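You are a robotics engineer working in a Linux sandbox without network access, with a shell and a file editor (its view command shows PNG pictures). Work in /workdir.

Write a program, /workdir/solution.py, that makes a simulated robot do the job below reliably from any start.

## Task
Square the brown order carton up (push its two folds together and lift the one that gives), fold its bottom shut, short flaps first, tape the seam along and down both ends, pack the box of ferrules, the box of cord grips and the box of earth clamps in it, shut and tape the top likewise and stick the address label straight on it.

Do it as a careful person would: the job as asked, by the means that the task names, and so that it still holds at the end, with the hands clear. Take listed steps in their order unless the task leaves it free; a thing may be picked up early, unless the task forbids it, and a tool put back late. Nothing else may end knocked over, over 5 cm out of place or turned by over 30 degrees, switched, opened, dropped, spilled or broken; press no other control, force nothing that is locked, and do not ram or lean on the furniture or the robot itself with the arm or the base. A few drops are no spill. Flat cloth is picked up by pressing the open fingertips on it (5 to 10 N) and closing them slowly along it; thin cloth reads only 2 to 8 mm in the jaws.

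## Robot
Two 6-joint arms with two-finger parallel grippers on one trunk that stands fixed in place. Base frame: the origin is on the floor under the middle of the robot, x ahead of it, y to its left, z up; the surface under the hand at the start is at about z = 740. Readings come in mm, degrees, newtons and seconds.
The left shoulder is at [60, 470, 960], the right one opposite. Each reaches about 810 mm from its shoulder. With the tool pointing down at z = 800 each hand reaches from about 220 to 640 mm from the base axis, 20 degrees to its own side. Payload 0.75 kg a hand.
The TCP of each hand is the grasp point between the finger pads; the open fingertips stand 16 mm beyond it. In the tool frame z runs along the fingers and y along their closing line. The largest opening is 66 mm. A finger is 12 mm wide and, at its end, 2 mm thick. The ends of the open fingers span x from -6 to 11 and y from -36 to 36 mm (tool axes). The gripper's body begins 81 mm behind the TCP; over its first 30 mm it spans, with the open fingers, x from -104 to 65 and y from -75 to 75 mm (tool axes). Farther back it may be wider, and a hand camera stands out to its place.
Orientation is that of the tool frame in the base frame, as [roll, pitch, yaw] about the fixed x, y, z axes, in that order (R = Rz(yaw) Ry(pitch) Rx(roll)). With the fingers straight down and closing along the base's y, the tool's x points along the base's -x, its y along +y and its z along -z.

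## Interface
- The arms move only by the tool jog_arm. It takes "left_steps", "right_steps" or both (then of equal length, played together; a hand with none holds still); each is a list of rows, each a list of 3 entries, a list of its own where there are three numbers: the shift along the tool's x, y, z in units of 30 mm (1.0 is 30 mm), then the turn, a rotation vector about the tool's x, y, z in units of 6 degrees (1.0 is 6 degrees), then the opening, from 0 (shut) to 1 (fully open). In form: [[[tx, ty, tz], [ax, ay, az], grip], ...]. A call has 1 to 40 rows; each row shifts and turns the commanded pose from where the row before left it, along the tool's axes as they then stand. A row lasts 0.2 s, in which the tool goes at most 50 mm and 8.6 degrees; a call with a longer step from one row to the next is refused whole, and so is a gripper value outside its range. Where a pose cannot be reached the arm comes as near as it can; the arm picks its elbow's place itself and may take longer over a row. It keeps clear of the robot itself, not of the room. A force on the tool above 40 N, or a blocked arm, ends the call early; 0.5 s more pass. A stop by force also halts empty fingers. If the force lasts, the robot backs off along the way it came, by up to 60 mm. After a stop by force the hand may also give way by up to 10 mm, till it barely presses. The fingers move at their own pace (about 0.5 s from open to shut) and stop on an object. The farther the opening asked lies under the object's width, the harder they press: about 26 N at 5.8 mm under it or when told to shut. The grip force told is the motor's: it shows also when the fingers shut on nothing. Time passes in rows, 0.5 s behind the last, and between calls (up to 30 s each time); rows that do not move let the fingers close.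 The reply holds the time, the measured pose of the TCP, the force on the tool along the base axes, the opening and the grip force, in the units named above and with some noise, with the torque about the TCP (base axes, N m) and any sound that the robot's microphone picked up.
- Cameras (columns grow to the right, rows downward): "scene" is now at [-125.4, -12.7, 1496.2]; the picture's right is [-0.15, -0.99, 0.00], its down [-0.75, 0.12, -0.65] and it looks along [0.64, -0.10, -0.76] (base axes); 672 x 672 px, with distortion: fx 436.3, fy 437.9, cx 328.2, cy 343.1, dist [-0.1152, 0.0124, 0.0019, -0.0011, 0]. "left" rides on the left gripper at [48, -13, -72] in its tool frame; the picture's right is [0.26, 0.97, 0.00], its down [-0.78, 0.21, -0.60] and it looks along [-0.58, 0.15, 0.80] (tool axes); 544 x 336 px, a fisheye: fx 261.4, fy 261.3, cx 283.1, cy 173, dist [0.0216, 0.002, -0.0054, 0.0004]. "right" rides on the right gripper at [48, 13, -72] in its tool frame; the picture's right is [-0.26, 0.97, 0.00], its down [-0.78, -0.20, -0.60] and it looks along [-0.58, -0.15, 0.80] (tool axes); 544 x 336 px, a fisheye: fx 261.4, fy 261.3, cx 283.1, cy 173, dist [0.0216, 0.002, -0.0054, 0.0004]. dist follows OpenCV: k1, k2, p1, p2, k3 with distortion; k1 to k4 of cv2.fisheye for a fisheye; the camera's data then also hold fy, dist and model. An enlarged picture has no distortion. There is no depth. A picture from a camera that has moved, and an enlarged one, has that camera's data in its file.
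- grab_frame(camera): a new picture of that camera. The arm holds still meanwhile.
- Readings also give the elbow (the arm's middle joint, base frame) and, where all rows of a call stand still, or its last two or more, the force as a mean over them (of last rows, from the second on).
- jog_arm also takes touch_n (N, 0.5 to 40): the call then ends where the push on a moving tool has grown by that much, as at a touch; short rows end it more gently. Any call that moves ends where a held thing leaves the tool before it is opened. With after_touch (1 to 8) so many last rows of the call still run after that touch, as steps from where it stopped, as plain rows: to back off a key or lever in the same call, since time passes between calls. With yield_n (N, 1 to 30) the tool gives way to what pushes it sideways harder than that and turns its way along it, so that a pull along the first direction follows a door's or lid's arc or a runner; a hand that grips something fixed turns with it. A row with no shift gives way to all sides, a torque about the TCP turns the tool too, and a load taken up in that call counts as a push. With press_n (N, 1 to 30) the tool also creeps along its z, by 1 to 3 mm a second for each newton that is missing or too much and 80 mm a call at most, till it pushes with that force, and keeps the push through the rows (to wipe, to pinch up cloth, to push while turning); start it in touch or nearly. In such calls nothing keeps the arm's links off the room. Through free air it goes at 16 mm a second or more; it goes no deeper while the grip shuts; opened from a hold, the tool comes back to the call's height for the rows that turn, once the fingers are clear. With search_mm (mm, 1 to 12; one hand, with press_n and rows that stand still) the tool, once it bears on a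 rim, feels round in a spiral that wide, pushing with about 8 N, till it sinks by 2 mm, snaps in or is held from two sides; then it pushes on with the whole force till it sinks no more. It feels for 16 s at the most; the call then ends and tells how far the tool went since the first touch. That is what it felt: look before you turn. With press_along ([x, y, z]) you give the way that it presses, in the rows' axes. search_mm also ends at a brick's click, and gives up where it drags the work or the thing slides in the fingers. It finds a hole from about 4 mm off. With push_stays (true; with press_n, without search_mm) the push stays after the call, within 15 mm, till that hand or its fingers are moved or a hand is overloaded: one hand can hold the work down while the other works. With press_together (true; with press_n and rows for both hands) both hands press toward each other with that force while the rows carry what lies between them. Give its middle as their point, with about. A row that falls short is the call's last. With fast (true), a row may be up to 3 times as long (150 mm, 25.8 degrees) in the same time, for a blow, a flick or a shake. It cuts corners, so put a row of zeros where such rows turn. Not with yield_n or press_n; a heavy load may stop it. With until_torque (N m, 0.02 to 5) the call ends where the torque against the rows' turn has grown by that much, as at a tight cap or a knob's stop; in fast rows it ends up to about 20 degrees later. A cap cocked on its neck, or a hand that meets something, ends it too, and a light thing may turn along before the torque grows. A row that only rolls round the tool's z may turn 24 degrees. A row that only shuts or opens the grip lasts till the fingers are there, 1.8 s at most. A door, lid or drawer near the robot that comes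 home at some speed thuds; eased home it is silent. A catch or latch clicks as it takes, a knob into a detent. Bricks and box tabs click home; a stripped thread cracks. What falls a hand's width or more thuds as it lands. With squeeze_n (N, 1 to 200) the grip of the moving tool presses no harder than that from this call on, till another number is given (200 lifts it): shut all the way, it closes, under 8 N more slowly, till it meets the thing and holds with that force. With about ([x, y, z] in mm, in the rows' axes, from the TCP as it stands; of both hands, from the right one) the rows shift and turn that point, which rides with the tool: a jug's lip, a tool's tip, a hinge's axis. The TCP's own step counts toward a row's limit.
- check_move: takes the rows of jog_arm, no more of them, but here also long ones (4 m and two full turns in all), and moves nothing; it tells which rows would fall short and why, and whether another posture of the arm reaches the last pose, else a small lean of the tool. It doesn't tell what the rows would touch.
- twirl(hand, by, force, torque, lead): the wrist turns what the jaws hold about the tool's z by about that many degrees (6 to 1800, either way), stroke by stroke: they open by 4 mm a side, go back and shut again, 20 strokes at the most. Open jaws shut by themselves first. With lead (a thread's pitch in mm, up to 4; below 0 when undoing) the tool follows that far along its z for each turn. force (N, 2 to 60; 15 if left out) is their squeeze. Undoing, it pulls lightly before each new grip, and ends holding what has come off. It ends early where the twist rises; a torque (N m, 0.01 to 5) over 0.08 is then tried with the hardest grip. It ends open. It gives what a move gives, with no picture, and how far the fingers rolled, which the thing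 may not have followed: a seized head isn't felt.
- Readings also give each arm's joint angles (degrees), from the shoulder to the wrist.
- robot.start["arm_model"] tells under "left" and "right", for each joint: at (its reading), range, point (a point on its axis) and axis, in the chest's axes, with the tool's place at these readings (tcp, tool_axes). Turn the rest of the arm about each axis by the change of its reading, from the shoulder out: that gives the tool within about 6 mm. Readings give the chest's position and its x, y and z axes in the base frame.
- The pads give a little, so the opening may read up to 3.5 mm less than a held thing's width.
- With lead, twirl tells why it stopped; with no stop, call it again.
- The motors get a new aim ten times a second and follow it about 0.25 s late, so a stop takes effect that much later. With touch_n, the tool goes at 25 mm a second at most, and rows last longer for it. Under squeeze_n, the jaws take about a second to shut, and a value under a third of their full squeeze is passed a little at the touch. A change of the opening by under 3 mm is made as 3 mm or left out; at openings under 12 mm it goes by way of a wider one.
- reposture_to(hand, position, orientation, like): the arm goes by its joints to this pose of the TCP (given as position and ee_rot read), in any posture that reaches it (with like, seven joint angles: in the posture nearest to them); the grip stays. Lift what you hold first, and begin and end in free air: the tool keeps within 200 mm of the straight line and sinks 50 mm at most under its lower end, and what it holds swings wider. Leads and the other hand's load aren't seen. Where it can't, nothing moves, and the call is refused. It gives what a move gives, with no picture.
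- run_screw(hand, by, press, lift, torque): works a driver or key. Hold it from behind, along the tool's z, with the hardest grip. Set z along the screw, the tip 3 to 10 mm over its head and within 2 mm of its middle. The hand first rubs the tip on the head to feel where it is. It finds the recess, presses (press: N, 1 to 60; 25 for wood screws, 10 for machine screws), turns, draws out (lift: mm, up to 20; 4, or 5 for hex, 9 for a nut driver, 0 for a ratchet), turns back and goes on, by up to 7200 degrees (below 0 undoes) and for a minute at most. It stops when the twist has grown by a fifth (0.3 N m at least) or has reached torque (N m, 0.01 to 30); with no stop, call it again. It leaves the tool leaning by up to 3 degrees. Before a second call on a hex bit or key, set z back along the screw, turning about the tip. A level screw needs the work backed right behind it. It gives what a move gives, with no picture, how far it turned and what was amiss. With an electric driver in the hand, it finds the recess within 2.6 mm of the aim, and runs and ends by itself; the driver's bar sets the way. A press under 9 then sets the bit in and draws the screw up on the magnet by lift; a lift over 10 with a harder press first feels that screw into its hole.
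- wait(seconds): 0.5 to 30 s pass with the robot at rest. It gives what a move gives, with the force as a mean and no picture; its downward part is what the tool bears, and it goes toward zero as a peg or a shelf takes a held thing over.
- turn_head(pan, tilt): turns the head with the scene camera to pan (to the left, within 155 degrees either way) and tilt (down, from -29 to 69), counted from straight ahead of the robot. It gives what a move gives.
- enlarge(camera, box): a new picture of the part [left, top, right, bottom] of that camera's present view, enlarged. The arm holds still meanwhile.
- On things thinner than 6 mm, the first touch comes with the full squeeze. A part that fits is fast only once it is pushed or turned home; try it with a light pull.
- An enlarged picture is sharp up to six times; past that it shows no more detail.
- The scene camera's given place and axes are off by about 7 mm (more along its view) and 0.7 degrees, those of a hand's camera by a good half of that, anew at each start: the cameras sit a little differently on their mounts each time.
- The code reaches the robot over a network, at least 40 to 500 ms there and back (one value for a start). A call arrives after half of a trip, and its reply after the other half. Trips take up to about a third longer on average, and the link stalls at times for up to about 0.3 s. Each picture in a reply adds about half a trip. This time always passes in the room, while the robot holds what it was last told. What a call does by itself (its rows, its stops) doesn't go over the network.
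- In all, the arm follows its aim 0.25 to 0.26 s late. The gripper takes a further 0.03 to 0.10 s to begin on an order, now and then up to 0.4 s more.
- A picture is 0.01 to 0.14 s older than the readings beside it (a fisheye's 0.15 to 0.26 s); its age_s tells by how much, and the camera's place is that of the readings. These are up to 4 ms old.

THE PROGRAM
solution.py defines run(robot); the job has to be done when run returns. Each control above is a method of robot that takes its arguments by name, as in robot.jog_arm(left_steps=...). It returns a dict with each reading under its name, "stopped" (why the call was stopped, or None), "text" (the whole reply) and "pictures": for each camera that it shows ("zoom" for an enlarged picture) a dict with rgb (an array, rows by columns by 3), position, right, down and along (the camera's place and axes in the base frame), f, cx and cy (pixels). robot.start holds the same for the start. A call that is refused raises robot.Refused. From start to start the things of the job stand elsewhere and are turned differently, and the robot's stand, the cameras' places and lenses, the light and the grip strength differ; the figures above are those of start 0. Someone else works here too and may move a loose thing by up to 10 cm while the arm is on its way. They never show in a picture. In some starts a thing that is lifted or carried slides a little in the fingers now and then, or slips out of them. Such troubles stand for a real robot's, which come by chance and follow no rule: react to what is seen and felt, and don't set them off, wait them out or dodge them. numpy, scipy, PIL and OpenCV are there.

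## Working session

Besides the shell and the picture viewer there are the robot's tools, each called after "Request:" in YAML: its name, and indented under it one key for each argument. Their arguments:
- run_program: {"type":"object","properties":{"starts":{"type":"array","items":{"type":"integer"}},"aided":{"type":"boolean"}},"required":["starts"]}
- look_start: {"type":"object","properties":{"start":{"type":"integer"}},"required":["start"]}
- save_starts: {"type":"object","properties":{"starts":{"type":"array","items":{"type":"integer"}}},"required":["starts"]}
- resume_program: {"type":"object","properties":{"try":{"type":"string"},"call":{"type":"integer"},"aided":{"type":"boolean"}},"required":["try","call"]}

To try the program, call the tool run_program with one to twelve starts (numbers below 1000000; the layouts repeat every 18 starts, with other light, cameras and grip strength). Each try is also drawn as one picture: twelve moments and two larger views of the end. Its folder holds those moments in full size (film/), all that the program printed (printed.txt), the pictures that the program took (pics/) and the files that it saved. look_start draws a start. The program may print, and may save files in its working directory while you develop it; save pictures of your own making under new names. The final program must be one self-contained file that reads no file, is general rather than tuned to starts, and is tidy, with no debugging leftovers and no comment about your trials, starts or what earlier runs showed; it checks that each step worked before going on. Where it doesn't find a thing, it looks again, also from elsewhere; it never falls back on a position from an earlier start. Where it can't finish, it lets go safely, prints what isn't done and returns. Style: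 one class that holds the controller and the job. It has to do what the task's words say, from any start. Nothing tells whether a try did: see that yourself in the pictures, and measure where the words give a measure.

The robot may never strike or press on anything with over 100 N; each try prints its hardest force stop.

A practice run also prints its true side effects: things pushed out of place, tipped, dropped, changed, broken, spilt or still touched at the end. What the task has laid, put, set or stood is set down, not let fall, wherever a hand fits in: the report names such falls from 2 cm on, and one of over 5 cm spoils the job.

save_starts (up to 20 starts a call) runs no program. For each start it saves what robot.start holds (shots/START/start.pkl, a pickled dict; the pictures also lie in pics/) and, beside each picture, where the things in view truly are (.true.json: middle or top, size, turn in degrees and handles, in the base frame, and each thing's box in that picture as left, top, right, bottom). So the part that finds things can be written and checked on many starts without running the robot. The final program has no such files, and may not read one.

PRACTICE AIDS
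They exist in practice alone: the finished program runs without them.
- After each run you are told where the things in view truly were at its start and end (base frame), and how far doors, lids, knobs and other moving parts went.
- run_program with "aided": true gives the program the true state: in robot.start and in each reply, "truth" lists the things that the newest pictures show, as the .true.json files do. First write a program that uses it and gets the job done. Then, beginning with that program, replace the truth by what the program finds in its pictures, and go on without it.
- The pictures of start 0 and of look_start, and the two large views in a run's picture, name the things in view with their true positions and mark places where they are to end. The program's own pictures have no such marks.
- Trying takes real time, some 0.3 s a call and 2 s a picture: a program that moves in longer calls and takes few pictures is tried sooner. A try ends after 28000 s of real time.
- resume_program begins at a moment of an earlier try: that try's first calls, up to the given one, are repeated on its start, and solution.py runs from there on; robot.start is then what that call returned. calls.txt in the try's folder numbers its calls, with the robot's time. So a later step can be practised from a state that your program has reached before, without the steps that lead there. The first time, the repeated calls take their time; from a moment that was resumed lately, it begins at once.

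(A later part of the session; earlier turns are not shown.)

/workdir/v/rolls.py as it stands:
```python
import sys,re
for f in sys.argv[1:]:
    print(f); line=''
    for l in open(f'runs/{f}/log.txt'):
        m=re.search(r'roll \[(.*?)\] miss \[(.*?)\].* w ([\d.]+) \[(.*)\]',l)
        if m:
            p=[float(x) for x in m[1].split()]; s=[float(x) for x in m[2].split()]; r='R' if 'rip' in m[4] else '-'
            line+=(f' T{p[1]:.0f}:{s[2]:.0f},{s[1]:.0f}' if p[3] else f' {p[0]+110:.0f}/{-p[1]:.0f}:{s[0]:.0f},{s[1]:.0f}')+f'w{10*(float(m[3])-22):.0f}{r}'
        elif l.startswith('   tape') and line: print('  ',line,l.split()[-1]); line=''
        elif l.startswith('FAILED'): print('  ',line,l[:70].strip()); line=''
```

View /workdir/v/m.png

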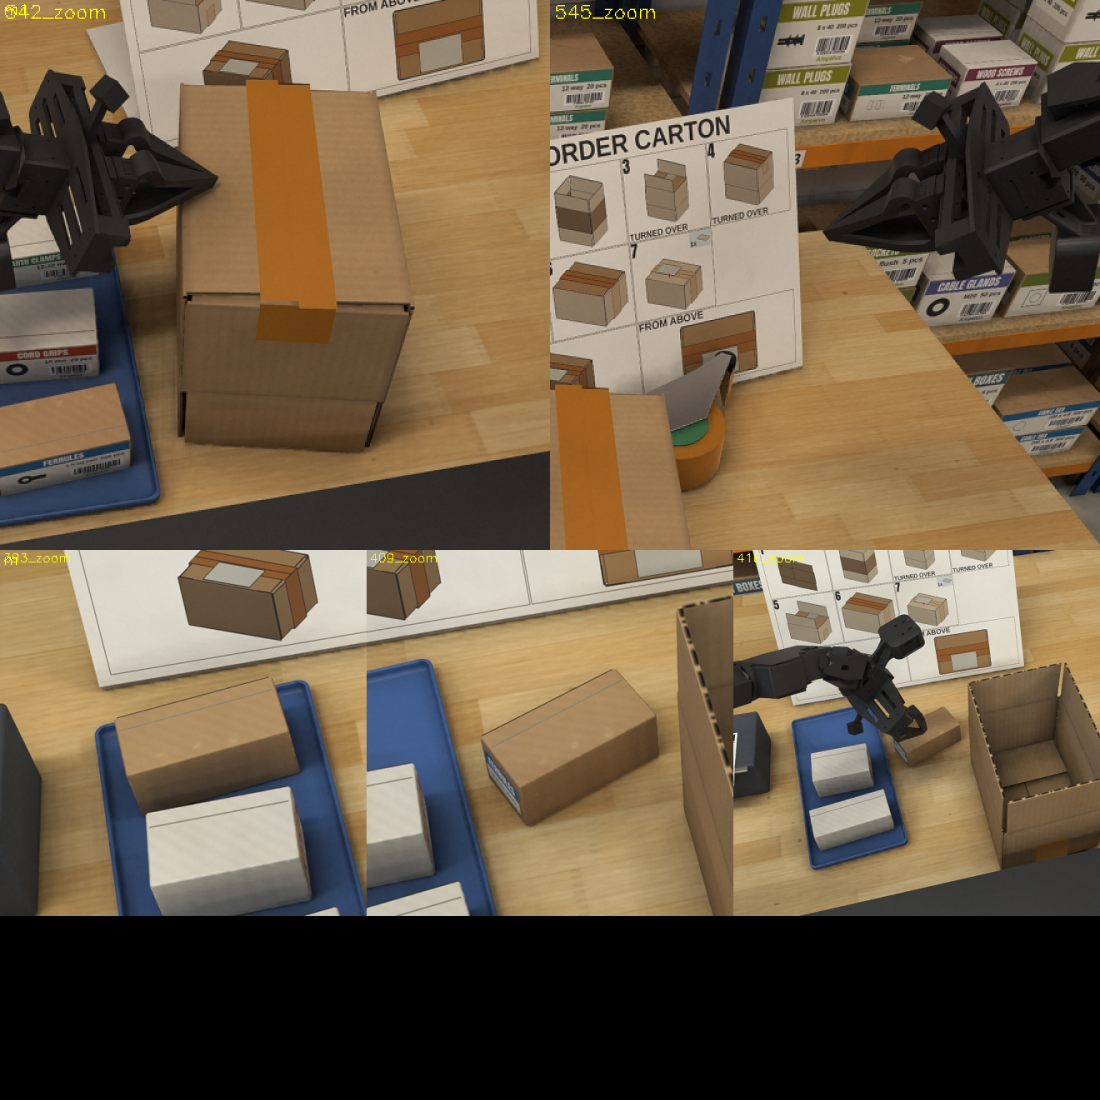

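```bash
cd /workdir && grep " roll " runs/104_start49/log.txt | cut -c1-90 | tail -24 | awk '{$1=$1};1'; python3 v/rolls.py 104_start{20,25,34,46,51} 2>/dev/null | cut -c1-200 | head -24
```

```text
#295 roll [-117.8 -50.5 4. -0. ] miss [6.9 9.7 5.1] w 23.0 []
#296 roll [-117.8 -57.5 4. -0. ] miss [6.9 8.4 6.6] w 23.0 []
#357 roll [-50. 15. -0. 5.] miss [-1. 1.9 -6.4] w 21.8 ['rip']
#358 roll [-50. 9. -0. 5.] miss [-0.4 2.9 -4.2] w 22.0 ['rip']
#359 roll [-50. 4.8 -0. 5. ] miss [-0.4 3.5 -3.3] w 22.4 []
#361 roll [-117. -24.5 4. -0. ] miss [-0.2 1.7 1.5] w 21.8 ['rip']
#362 roll [-117.2 -16.5 4. -0. ] miss [0.3 4.1 1.4] w 21.8 ['rip']
#363 roll [-117.2 -24.5 4. -0. ] miss [-0.1 1.1 0.7] w 21.8 ['rip']
#364 roll [-117.2 -32.5 4. -0. ] miss [-0.2 3.4 0.8] w 21.8 []
#365 roll [-117.2 -40.5 4. -0. ] miss [ 0.3 -0.1 0.6] w 21.8 []
#366 roll [-117.2 -48.5 4. -0. ] miss [ 0.5 2.8 -0.1] w 21.8 ['rip']
#367 roll [-117.2 -56.5 4. -0. ] miss [-0. 2.3 -0.1] w 21.8 []
#368 roll [-117.2 -63.5 4. -0. ] miss [4.1 1.4 3.3] w 21.8 []
#470 roll [66. 15. -0. 5.] miss [-3.5 1.3 -5.6] w 21.8 ['rip']
#471 roll [66. 9.4 -0. 5. ] miss [-3.4 1.9 -3.6] w 21.8 []
#472 roll [66. 5.7 -0. 5. ] miss [-3.5 3.4 -3.4] w 22.2 []
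#474 roll [-117. -23.7 4. -0. ] miss [1.2 2.3 4. ] w 22.0 ['rip']
#475 roll [-115.8 -15.7 4. -0. ] miss [1. 3.6 3.8] w 22.0 ['rip']
#476 roll [-115.8 -23.7 4. -0. ] miss [1.6 1.1 3.7] w 22.4 []
#477 roll [-115.8 -31.7 4. -0. ] miss [3. 0.7 3.2] w 22.4 []
#478 roll [-115.8 -39.7 4. -0. ] miss [ 3.7 -0.1 3.8] w 22.6 []
#479 roll [-115.8 -47.7 4. -0. ] miss [4.7 3. 3.3] w 22.6 []
#480 roll [-115.8 -55.7 4. -0. ] miss [4.7 1.9 3.5] w 22.8 []
#481 roll [-115.8 -62.7 4. -0. ] miss [5.4 2.4 3.7] w 23.0 []
104_start20
    T15:-5,4w-2R T10:-3,4w-1- -7/19:0,2w-1R -7/11:2,3w1R -7/19:2,1w1R -7/27:2,0w2- -7/35:4,2w3R -7/43:4,1w5- -7/51:4,1w5- -7/58:5,2w6- True
    T15:-7,0w-2R T9:-4,1w-1- T4:-2,2w1R -7/24:5,-5w-2R -2/24:2,-3w-2- -1/16:2,4w1R -1/24:3,0w1R -1/32:4,2w3- -1/40:5,2w3R -1/48:5,1w6- -1/56:6,1w6- -1/63:6,1w6- True
    T15:-6,4w-2- T9:-3,4w-2- -7/20:2,2w-2- -5/12:1,4w-1- -5/20:2,1w1- -5/28:4,0w3- -5/36:4,1w3- -5/44:5,2w5- -5/52:6,2w6- -5/59:4,3w3- False
    T15:-6,9w-2R T10:-3,10w-1- -7/19:2,8w-1R -5/11:2,11w1- -5/19:4,7w3R -5/27:5,8w5- -5/35:6,8w6R -5/43:7,9w8- -5/51:8,8w9- -5/58:6,10w6R True
    T15:-6,0w-2R T9:-3,2w-2R -7/20:2,1w-2R -5/12:1,5w-2- -5/20:3,1w-2- -5/28:4,-0w-1R -5/36:6,2w1- -5/44:7,0w1R -5/52:5,4w-1- -5/59:2,6w-2- True
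104_start25
    T15:-4,0w-2R T11:-1,1w-2R -7/16:1,0w-2R -6/8:1,2w-2- -6/16:0,2w-2- -6/24:1,2w-2R -6/32:2,1w-2- -6/40:2,2w-2R -6/48:2,2w-2- -6/55:2,3w-2- True
    T15:-3,1w-2R -7/14:0,3w-2R -7/6:0,1w-2- -7/14:1,1w-2- -7/22:1,2w-2R -7/30:2,1w-2- -7/38:2,1w-2R -7/46:2,2w-2- -7/53:2,2w-2- True
    T15:-4,2w-2R T11:-2,2w-2- -7/17:0,3w-2R -7/9:2,1w-2- -7/17:2,2w-2- -7/25:3,0w-2R -7/33:4,2w-2- -7/41:4,2w-2R -7/49:4,2w-2- -7/56:5,3w1R True
    T15:-3,1w-2R -7/14:-2,4w-2R -9/6:1,-0w-2- -9/14:2,1w-2- -9/22:3,0w-2R -9/30:3,3w1- -9/38:3,1w1R -9/46:4,2w1- -9/53:4,1w1- True
104_start34
    T15:-4,1w-2R T11:-3,3w0- -7/18:-3,0w0R -10/18:0,0w-2- -10/10:0,1w-2- -10/18:-0,2w-2- -10/26:1,3w0R -10/34:3,1w0- -10/42:3,1w0- -10/50:4,3w0R -10/57:4,1w0- True
    T15:-6,0w-2R T9:-2,1w0- -7/19:1,0w0R -6/11:2,0w0- -6/19:3,1w0R -6/27:3,2w0- -6/35:3,0w0- -6/43:3,1w2R -6/51:4,1w2- -6/58:5,1w5- True
    T15:-5,1w-2R T10:-2,2w-2R -7/18:-4,2w-2R -12/18:0,1w-2- -11/10:4,2w-2R -11/18:-0,1w-2R -11/26:-0,2w-2- -11/34:-0,2w-2R -11/42:-0,3w-2- -11/50:2,3w-2R -11/57:4,0w0- True
    T15:-5,0w-2R T10:-3,-0w0- T7:-2,-0w0- -7/21:0,4w0R -7/13:0,1w0- -7/21:2,2w0R -7/29:3,2w2- -7/37:4,2w5R -7/45:4,2w5- -7/53:5,0w5R -7/60:4,3w5- True
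104_start46
    T15:-4,2w-2R T11:-1,3w-2- -7/16:4,-0w-2R -4/16:0,1w-2- -3/8:1,2w-2- -3/16:2,2w-2- -3/24:2,1w-2R -3/32:3,2w-2- -3/40:2,2w-2R -3/48:3,2w-2- -3/56:3,1w-2- True
    T15:-4,1w-2R T11:-3,1w-2- T7:-1,1w-2R -7/20:-0,0w-2R -7/12:0,2w-2- -7/20:0,1w-2- -7/28:0,2w-2R -7/36:1,2w-2- -7/44:3,2w-2R -7/52:4,1w-2- -7/59:4,2w-2- True
    T15:-5,3w-2R T10:-3,3w-2- -7/18:1,2w-2R -6/10:3,2w-2- -6/18:3,2w-2- -6/26:4,2w-2R -6/34:4,1w-2- -6/42:4,2w-2R -6/50:5,1w-2- -6/57:5,3w-2R True
    T15:-5,1w-2R T10:-1,2w-2- -7/17:3,-1w-2R -4/9:1,3w-2- -4/17:2,2w-2- -4/25:3,2w-2R -4/33:3,2w-2- -4/41:3,2w-2R -4/49:3,1w-2- -4/56:4,4w-2- True
104_start51
    T15:-6,2w-2R T10:-2,4w-2- -7/19:2,0w-2R -5/11:0,3w-2- -5/19:2,1w-2- -5/27:4,1w-2R -5/35:5,3w-2- -5/43:5,1w-1R -5/51:6,1w-1- -5/58:6,2w-1- True
    T15:-6,2w-2R T9:-2,2w-2- -7/20:-1,1w-2R -8/12:0,1w-2- -8/20:0,3w-2- -8/28:-0,1w-2R -8/36:-0,2w-2- -8/44:0,2w-2- -8/52:2,3w-2R -8/58:3,0w-2- True
```

```bash
cd /workdir && ./lg 104_start27 "finding the things done" 22 170 | cut -c1-170; sed -n 1063,1066p job.py | cut -c1-150; grep -h "byhand box" -B1 runs/104_start{20,34,51}/log.txt | grep -v "^--" | awk '{$1=$1};1' | cut -c1-110 | paste - - | cut -c1-140
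```

```text
== finding the things done: call 66 t=124
 #67 tube [ 417.1 -168.1] yaw 1.4 ang 2 [0 0 0 0] q0.36 f0 | err [ 0.6 -0.2] -0.6 z742 tilt 0 th 2.0 
 #69 tube [ 416.3 -168.1] yaw 1.1 ang 2 [0 0 0 0] q0.37 f0 | err [-0.1 -0.2] -0.9 z742 tilt 0 th 2.0 
 #73 tube [ 332.1 -175.4] yaw 1.0 ang 2 [0 0 0 0] q0.19 f0 | err [3.9 0.6] 0.0 z742 tilt 0 th 2.0 
 #74 tube [ 332.5 -174.6] yaw 1.4 ang 2 [0 0 0 0] q0.25 f0 | err [4.3 1.3] 0.4 z742 tilt 0 th 2.0 
 #75 tube [ 332.2 -175.1] yaw 1.1 ang 2 [0 0 0 0] q0.18 f0 | err [4. 0.8] 0.1 z742 tilt 0 th 2.0 
 #76 tube [ 332.8 -175. ] yaw 1.5 ang 2 [0 0 0 0] q0.24 f0 | err [4.5 0.9] 0.5 z742 tilt 0 th 2.0 
 #78 tube [ 330.6 -177. ] yaw 0.5 ang 2 [0 0 0 0] q0.23 f0 | err [ 2.4 -1.1] -0.5 z742 tilt 0 th 2.0 
 #79 tube [ 331.1 -177.3] yaw 0.6 ang 2 [0 0 0 0] q0.27 f0 | err [ 2.9 -1.3] -0.4 z742 tilt 0 th 2.0 
 ! #95 stopped in row 7 (right hand): the arm was blocked (hand on something outside)
FAILED #95 a hand was stopped [('square', 1082), ('push_folds', 1065), ('move', 412)]
 #95 L [347.1 5.1 740.9] err [0. 0. 0.] [0. 0. 0.] w 0.0 15.7 q [ 53 43 88 23 32 127]
 #95 R [ 351.8 -289.3 864.5] err [0. 0. 0.] [0. 0. 0.] w 66.0 0.0 q [ 23 3 125 19 46 13]
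 #102 tube [ 345.8 -173. ] yaw 0.9 ang 2 [0 0 0 0] q0.25 f0 | err [ 1.3 -1.1] -1.1 z742 tilt 0 th 2.0 
 #104 tube [ 345.6 -172.8] yaw 0.8 ang 2 [0 0 0 0] q0.26 f0 | err [ 1.2 -0.8] -1.2 z742 tilt 0 th 2.0 
 #126 tube [ 341.7 -101.5] yaw 1.1 ang 91 [0 0 0 0] q0.43 f0 | err [ 0.7 -0.8] -0.9 z742 tilt 0 th 90.3 
== squaring the carton up done: call 127 t=254
 #128 tube [ 341.7 -101.5] yaw 1.1 ang 90 [0 0 0 0] q0.43 f0 | err [ 0.7 -0.8] -0.9 z742 tilt 0 th 90.3 
 #130 tube [ 342.1 -101.5] yaw 1.2 ang 90 [0 0 0 0] q0.42 f0 | err [ 1.1 -0.8] -0.8 z742 tilt 0 th 90.3 
 #140 legs [ 367.4 -148.2] yaw -15.1 ang 88 [0 0 0 0] q0.48 f0 | err [ 1.6 -1.1] -1.1 th 87.6 
== standing it bottom up done: call 141 t=288
 #142 legs [ 367.4 -148.2] yaw -14.9 ang 88 [0 0 0 0] q0.47 f0 | err [ 1.6 -1.1] -0.9 th 87.6 
        for angle, push, brace, left_lean, right_lean in arc:
            toward = unit((200 + 140 * cosd(angle)) * right + 140 * sind(angle) * Z)
            self.move(5, rest=2, left=(*stop(2.5, floor - 2, left_lean), brace * (toward - 0.35 * Z) - 2 * Z),
                      right=(*fork(angle, -2, rise, right_lean), -push * toward))
#370 ferrules q0.33 [ 354.9 -155.2] (array([ 61.9, -109.2]), -85)	byhand box [ 16.5 -114.5]
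#398 cord grips q0.13 [264.1 90.1] (array([-60.9, 141.1]), 0)	byhand box [-75. 130.5]
#428 earth clamps q0.26 [382.4 -38.8] (array([ 3.4, -2.8]), 0)	byhand box [45.5 -1.5]
#389 ferrules q0.71 [ 290.1 -242.2] (array([-0.9, -0.2]), -2)	byhand box [-39.5 10.5]
#422 cord grips q0.75 [ 323.6 -249.8] (array([ 0.6, -1.8]), -2)	byhand box [-7. 11.]
#453 earth clamps q0.54 [ 379.5 -279.3] (array([-1.5, -3.3]), 0)	byhand box [50. -6.]
#397 ferrules q0.78 [ 281.5 -213.5] (array([-9.5, -6.5]), -1)	byhand box [-46.5 5.5]
#444 cord grips q0.57 [ 311. -217.3] (array([-8. , -7.3]), -1)	byhand box [-17. 7.]
#491 earth clamps q0.25 [ 365.2 -238.5] (array([-10.8, -7.5]), 0)	byhand box [38. -8.]
```

```bash
cd /workdir; ls; wc -l src/*.py job.py; cat build.sh; cat solution.py
```

```text
__pycache__
build.sh
ck
dev.py
harness.py
job.py
lg
mont.py
pics
runs
shots
solution.py
src
src_bak097
start0
states
t1.py
tapelib.py
v
   277 src/a_head.py
   279 src/b_motion.py
   168 src/c_calib.py
   105 src/d_vision.py
   164 src/e_survey.py
   129 src/f_square.py
   136 src/g_flaps.py
   185 src/h_tape.py
   116 src/i_turn.py
   161 src/j_pack.py
   100 src/k_label.py
    60 src/z_run.py
  1880 job.py
  3760 total
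#!/bin/sh
cd /workdir; cat src/[a-z]_*.py > job.py
import sys; sys.path.insert(0,'/workdir')
from harness import *
class D(Dev):
    def put_in(s,h,name):
        super().put_in(h,name)
        try:
            c=s.carton['centre']; v=s.look_by_hand(c); b=s.find_box(v,name,vec(*c[:2],0),130,88); s.draw(v,outline(block_faces(b['centre'],b['yaw'],BOXES[name])[:1],v['position'],4)[0],'hand'); print('   byhand box',(b['centre']-c)[:2])
        except Exception as e: print('   byhand',repr(e))
def run(robot):
    d=D(robot); d.verbose=('put_in',); d.go(tries=3)
```

```bash
cd /workdir; cat src/h_tape.py
```

```text
    # ------------------------------------------------------------------ taping

    def gun_grasp(self, gun, offset=np.zeros(3)):
        """The right hand's pose at the lying gun, shifted in the gun's own axes."""
        turn = spin(gun['yaw'] * Z)
        return gun['centre'] + turn @ (self.hold[0] + offset), turn @ self.hold[1]

    def gun_pose(self, roller, ahead, tilt):
        """The right hand's pose that has the gun on edge, with its nose tilted down and its roller at a place."""
        nose = cosd(tilt) * ahead - sind(tilt) * Z
        turn = np.column_stack([nose, sind(tilt) * ahead + cosd(tilt) * Z, np.cross(ahead, Z)])
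        return roller + turn @ (self.hold[0] - ROLLER), turn @ self.hold[1], 0

    def set_hold(self, tip, lean):
        """Notes where in the gun's own axes the fingertips hold it, and how far back the hand leans."""
        self.hold = (tip, frame(vec(sind(lean), 0, -cosd(lean)), -X))
        self.lever['right'] = (ROLLER - tip) @ self.hold[1]

    def see_gun(self):
        for views in self.looks(self.gun['centre'], 210, 330):
            gun = self.find_gun(views)
            if gun:
                self.gun = gun
                self.mark_obstacles()
                return gun
        raise RuntimeError('the tape gun is not to be seen')

    def take_gun(self):
        left_at = self.gun['centre']
        gun = self.see_gun()
        for lean in (38, 41, 34):
            self.set_hold(vec(-38, -16, -14), lean)
            q = inverse('right', *self.gun_grasp(gun))
            if q is not None and abs(q[4] - self.offset['right'][4]) > 4:
                break
        self.travel(right=(*self.gun_grasp(gun, vec(-130, 0, 150)), 66))
        gun = self.see_gun()
        if norm(gun['centre'] - left_at) > 35:
            self.gun_home = gun
        self.travel(right=(*self.gun_grasp(gun, vec(-35, 0, 62)), 66))
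        self.settle('right')
        self.move(22, rest=2, right=self.gun_grasp(gun))
        self.settle('right')
        self.grip('right', 0, 4)
        if not 16 < self.width('right') < 30:
            self.grip('right', 66)
            self.move(22, right=self.gun_grasp(gun, vec(-35, 0, 70)))
            raise RuntimeError('the tape gun was missed')
        self.holding['right'] = 'gun'
        self.load['right'] = ((vec(15, -5, 0) - self.hold[0]) @ self.hold[1], 4.5)
        self.move(25, right=self.gun_grasp(gun, 75 * Z))
        self.set_hold(vec(-38, -17, -11), 41)
        self.carried['right'] = (np.vstack(GUN_PARTS) - self.hold[0]) @ self.hold[1]
        for part in ('roll', 'handle', 'roller'):
            del self.obstacles[part]

    def show_gun(self):
        place = vec(400, min(self.carton['centre'][1] - 175, -330), 905)
        self.travel(right=self.gun_pose(place, heading(bearing(place - self.overview['position'])), 85))

    def see_hold(self):
        """Shows the gun edge-on to the scene camera, to learn how it has settled in the fingers."""
        self.show_gun()
        tip, axes = self.pose('right')
        view = self.look(tip - 30 * Z, 210)
        tape, clear = self.card_map(view['rgb'])
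        green = (2 * self.colours(view['rgb'])['green'] - 1) * clear

        def score(values):
            held = frame(vec(sind(values[2]), 0, -cosd(values[2])), -X)
            roll, handle, nose = (cv2.fillConvexPoly(np.zeros(tape.shape, np.uint8), cv2.convexHull(np.int32(
                16 * project(view, tip + (part - (values[0], -20, values[1])) @ held @ axes.T))), 1, cv2.LINE_8, 4) > 0
                for part in GUN_PARTS)
            return (tape[(roll | nose) & ~handle].sum() + green[handle].sum()) / (roll | nose | handle).sum()

        values, quality = climb(score, (-40, -16, 40), (4, 4, 3), 4)
        if quality < 0.3 or self.width('right') < 12:
            raise RuntimeError('the tape gun is not in the hand as it should be')
        self.set_hold(vec(values[0] + 7, -17, values[1] + 4), values[2] - 1)

    def lower_gun(self):
        """Brings the gun back to lie flat over its place."""
        self.travel(right=(*self.gun_grasp(self.gun_home, 70 * Z), 0))

    def put_gun_back(self):
        if self.width('right') > 12:
            self.lower_gun()
        self.gun = self.gun_home
        if self.width('right') > 12:
            self.settle('right')
            self.move(12, right=[self.gun_grasp(self.gun, 12 * Z), self.gun_grasp(self.gun, 5 * Z)])
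            self.load['right'] = (np.zeros(3), 0)
            self.move(rest=2, right=self.gun_grasp(self.gun, -Z))
            self.grip('right', 66, 4)
            self.move(22, right=self.gun_grasp(self.gun, vec(-40, 0, 66)))
        self.empty('right')
        self.mark_obstacles()
        self.park('right')
        self.see_gun()

    def tidy_gun(self):
        """Lays the gun in its place again if it has slid or fallen."""
        for _ in range(2):
            if norm(self.gun['centre'] - self.gun_home['centre']) > 30 or abs(wrap(self.gun['yaw'] - self.gun_home['yaw'])) > 15:
                self.take_gun()
                self.put_gun_back()

    def roll(self, *points, speed):
        """Takes the roller through (place, push), both from the middle of the lid in the carton's axes.

        Beyond the near end the gun stands square to that wall.
        """
        top, axes = self.lid()[0], carton_axes(self.carton)
        skews = [(self.carton['angle'] - 91) * (place[0] < -100 and place[2] < 0) for place, _ in points]
        self.move(speed, 3, rest=2, right=[(*self.gun_pose(top + axes @ place, heading(self.carton['yaw'] + skew), 23), axes @ push)
                                           for (place, push), skew in zip(points, skews)])
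        return self.miss('right') @ axes

    def press_roller(self, place, push):
        """Sets the roller on a face, and returns the place where it bears a push."""
        for _ in range(3):
            miss = self.roll((place, push), speed=5) @ unit(push)
            place = place + unit(push) * np.clip(miss, -6, 6)
            if abs(miss) < 3:
                break
        return place

    def stroke(self, start, aside):
        """Draws the roller from a place on the seam along it, and presses the tape down the near end bit by bit."""
        top, ahead, _ = self.lid()
        free, down, push = np.zeros(3), -5 * Z, 4 * X
        self.travel(right=(*self.gun_pose(top + min(start - 40, 0) * ahead + 85 * Z, ahead, 23), True))
        self.roll((vec(start, aside, 45), free), speed=12)
        self.settle('right')
        self.roll((vec(start, aside, 24), free), speed=12)
        up = self.press_roller(vec(start, aside + 1.5, 15), down)[2]
        self.roll((vec(-99, aside + 1.5, up), down - 0.5 * X), (vec(-111, aside + 1.5, up - 4), X - 3 * Z),
                  (vec(-124, aside, up - 12), free), (vec(-128, aside, up - 26), free), speed=7)
        place = self.press_roller(vec(-117, aside + 2, up - 26), push)
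        for height in up - vec(18, 26, 34, 42, 50, 58, 65):
            off = place[1] + self.miss('right') @ self.lid()[2] - aside
            last, place = place, vec(place[0], place[1] - 0.8 * off, height)
            self.roll((last - 6 * X, free), (place - 6 * X, free), (place, push), speed=8)
        self.roll((place - 12 * X, free), (vec(-150, 0, 40), free), speed=12)

    def taped(self, *places):
        """Where the last view of the carton shows tape, on a lattice from the middle of the lid in the carton's axes."""
        points = self.lid()[0] + lattice(*places) @ carton_axes(self.carton).T
        return sample(self.colours(self.view['rgb'])['orange'], project(self.view, points)) > 0.5

    def see_tape(self, reach):
        """Whether tape runs down the near end, and along the seam as far as reach."""
        return (self.taped(np.arange(-90, reach + 1, 5), (-12, 12), (0,)).reshape(-1, 2).any(1).all()
                and self.taped((-103.5,), (-12, 12), np.arange(-10, -41, -5)).reshape(2, -1).any(0).all())

    def lay_strip(self, first, hold, start, reach):
        self.shift(self.taping_site(), TAPING_YAW, 32 if all(self.hold_way(hold[0], hold[1] - 6)) else 10)
        self.take_gun()
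        self.see_hold()
        self.locate()
        self.hold_flaps(*hold)
        if self.locate(loose={3: (35, 90)} if first else None, flaps=[90] * 4, reach=15)['flaps'][3] < 80:
            raise RuntimeError('the long flaps are not held shut')
        self.carton['flaps'] = [90] * 4
        for aside in (2, 9, -6):
            self.stroke(start, aside)
            self.lower_gun()
            self.locate(reach=15)
            if self.see_tape(reach):
                break
            self.see_hold()
        self.release_flaps()
        self.put_gun_back()

    def tape(self, first):
        """Shuts the long flaps and tapes the near part of the seam; the second strip overlaps the first."""
        hold, start, reach = ((40, -11), -50, -60) if first else ((0, 48), 66, 90)
        self.locate(loose=dict.fromkeys((1, 3), (35, 90)) if first else None)
        if not self.see_tape(reach):
            self.lay_strip(first, hold, start, reach)
        self.tidy_gun()
        self.locate(flaps=[90] * 4)
        if not self.see_tape(reach):
            raise RuntimeError('the tape does not cover the seam and its end')
```

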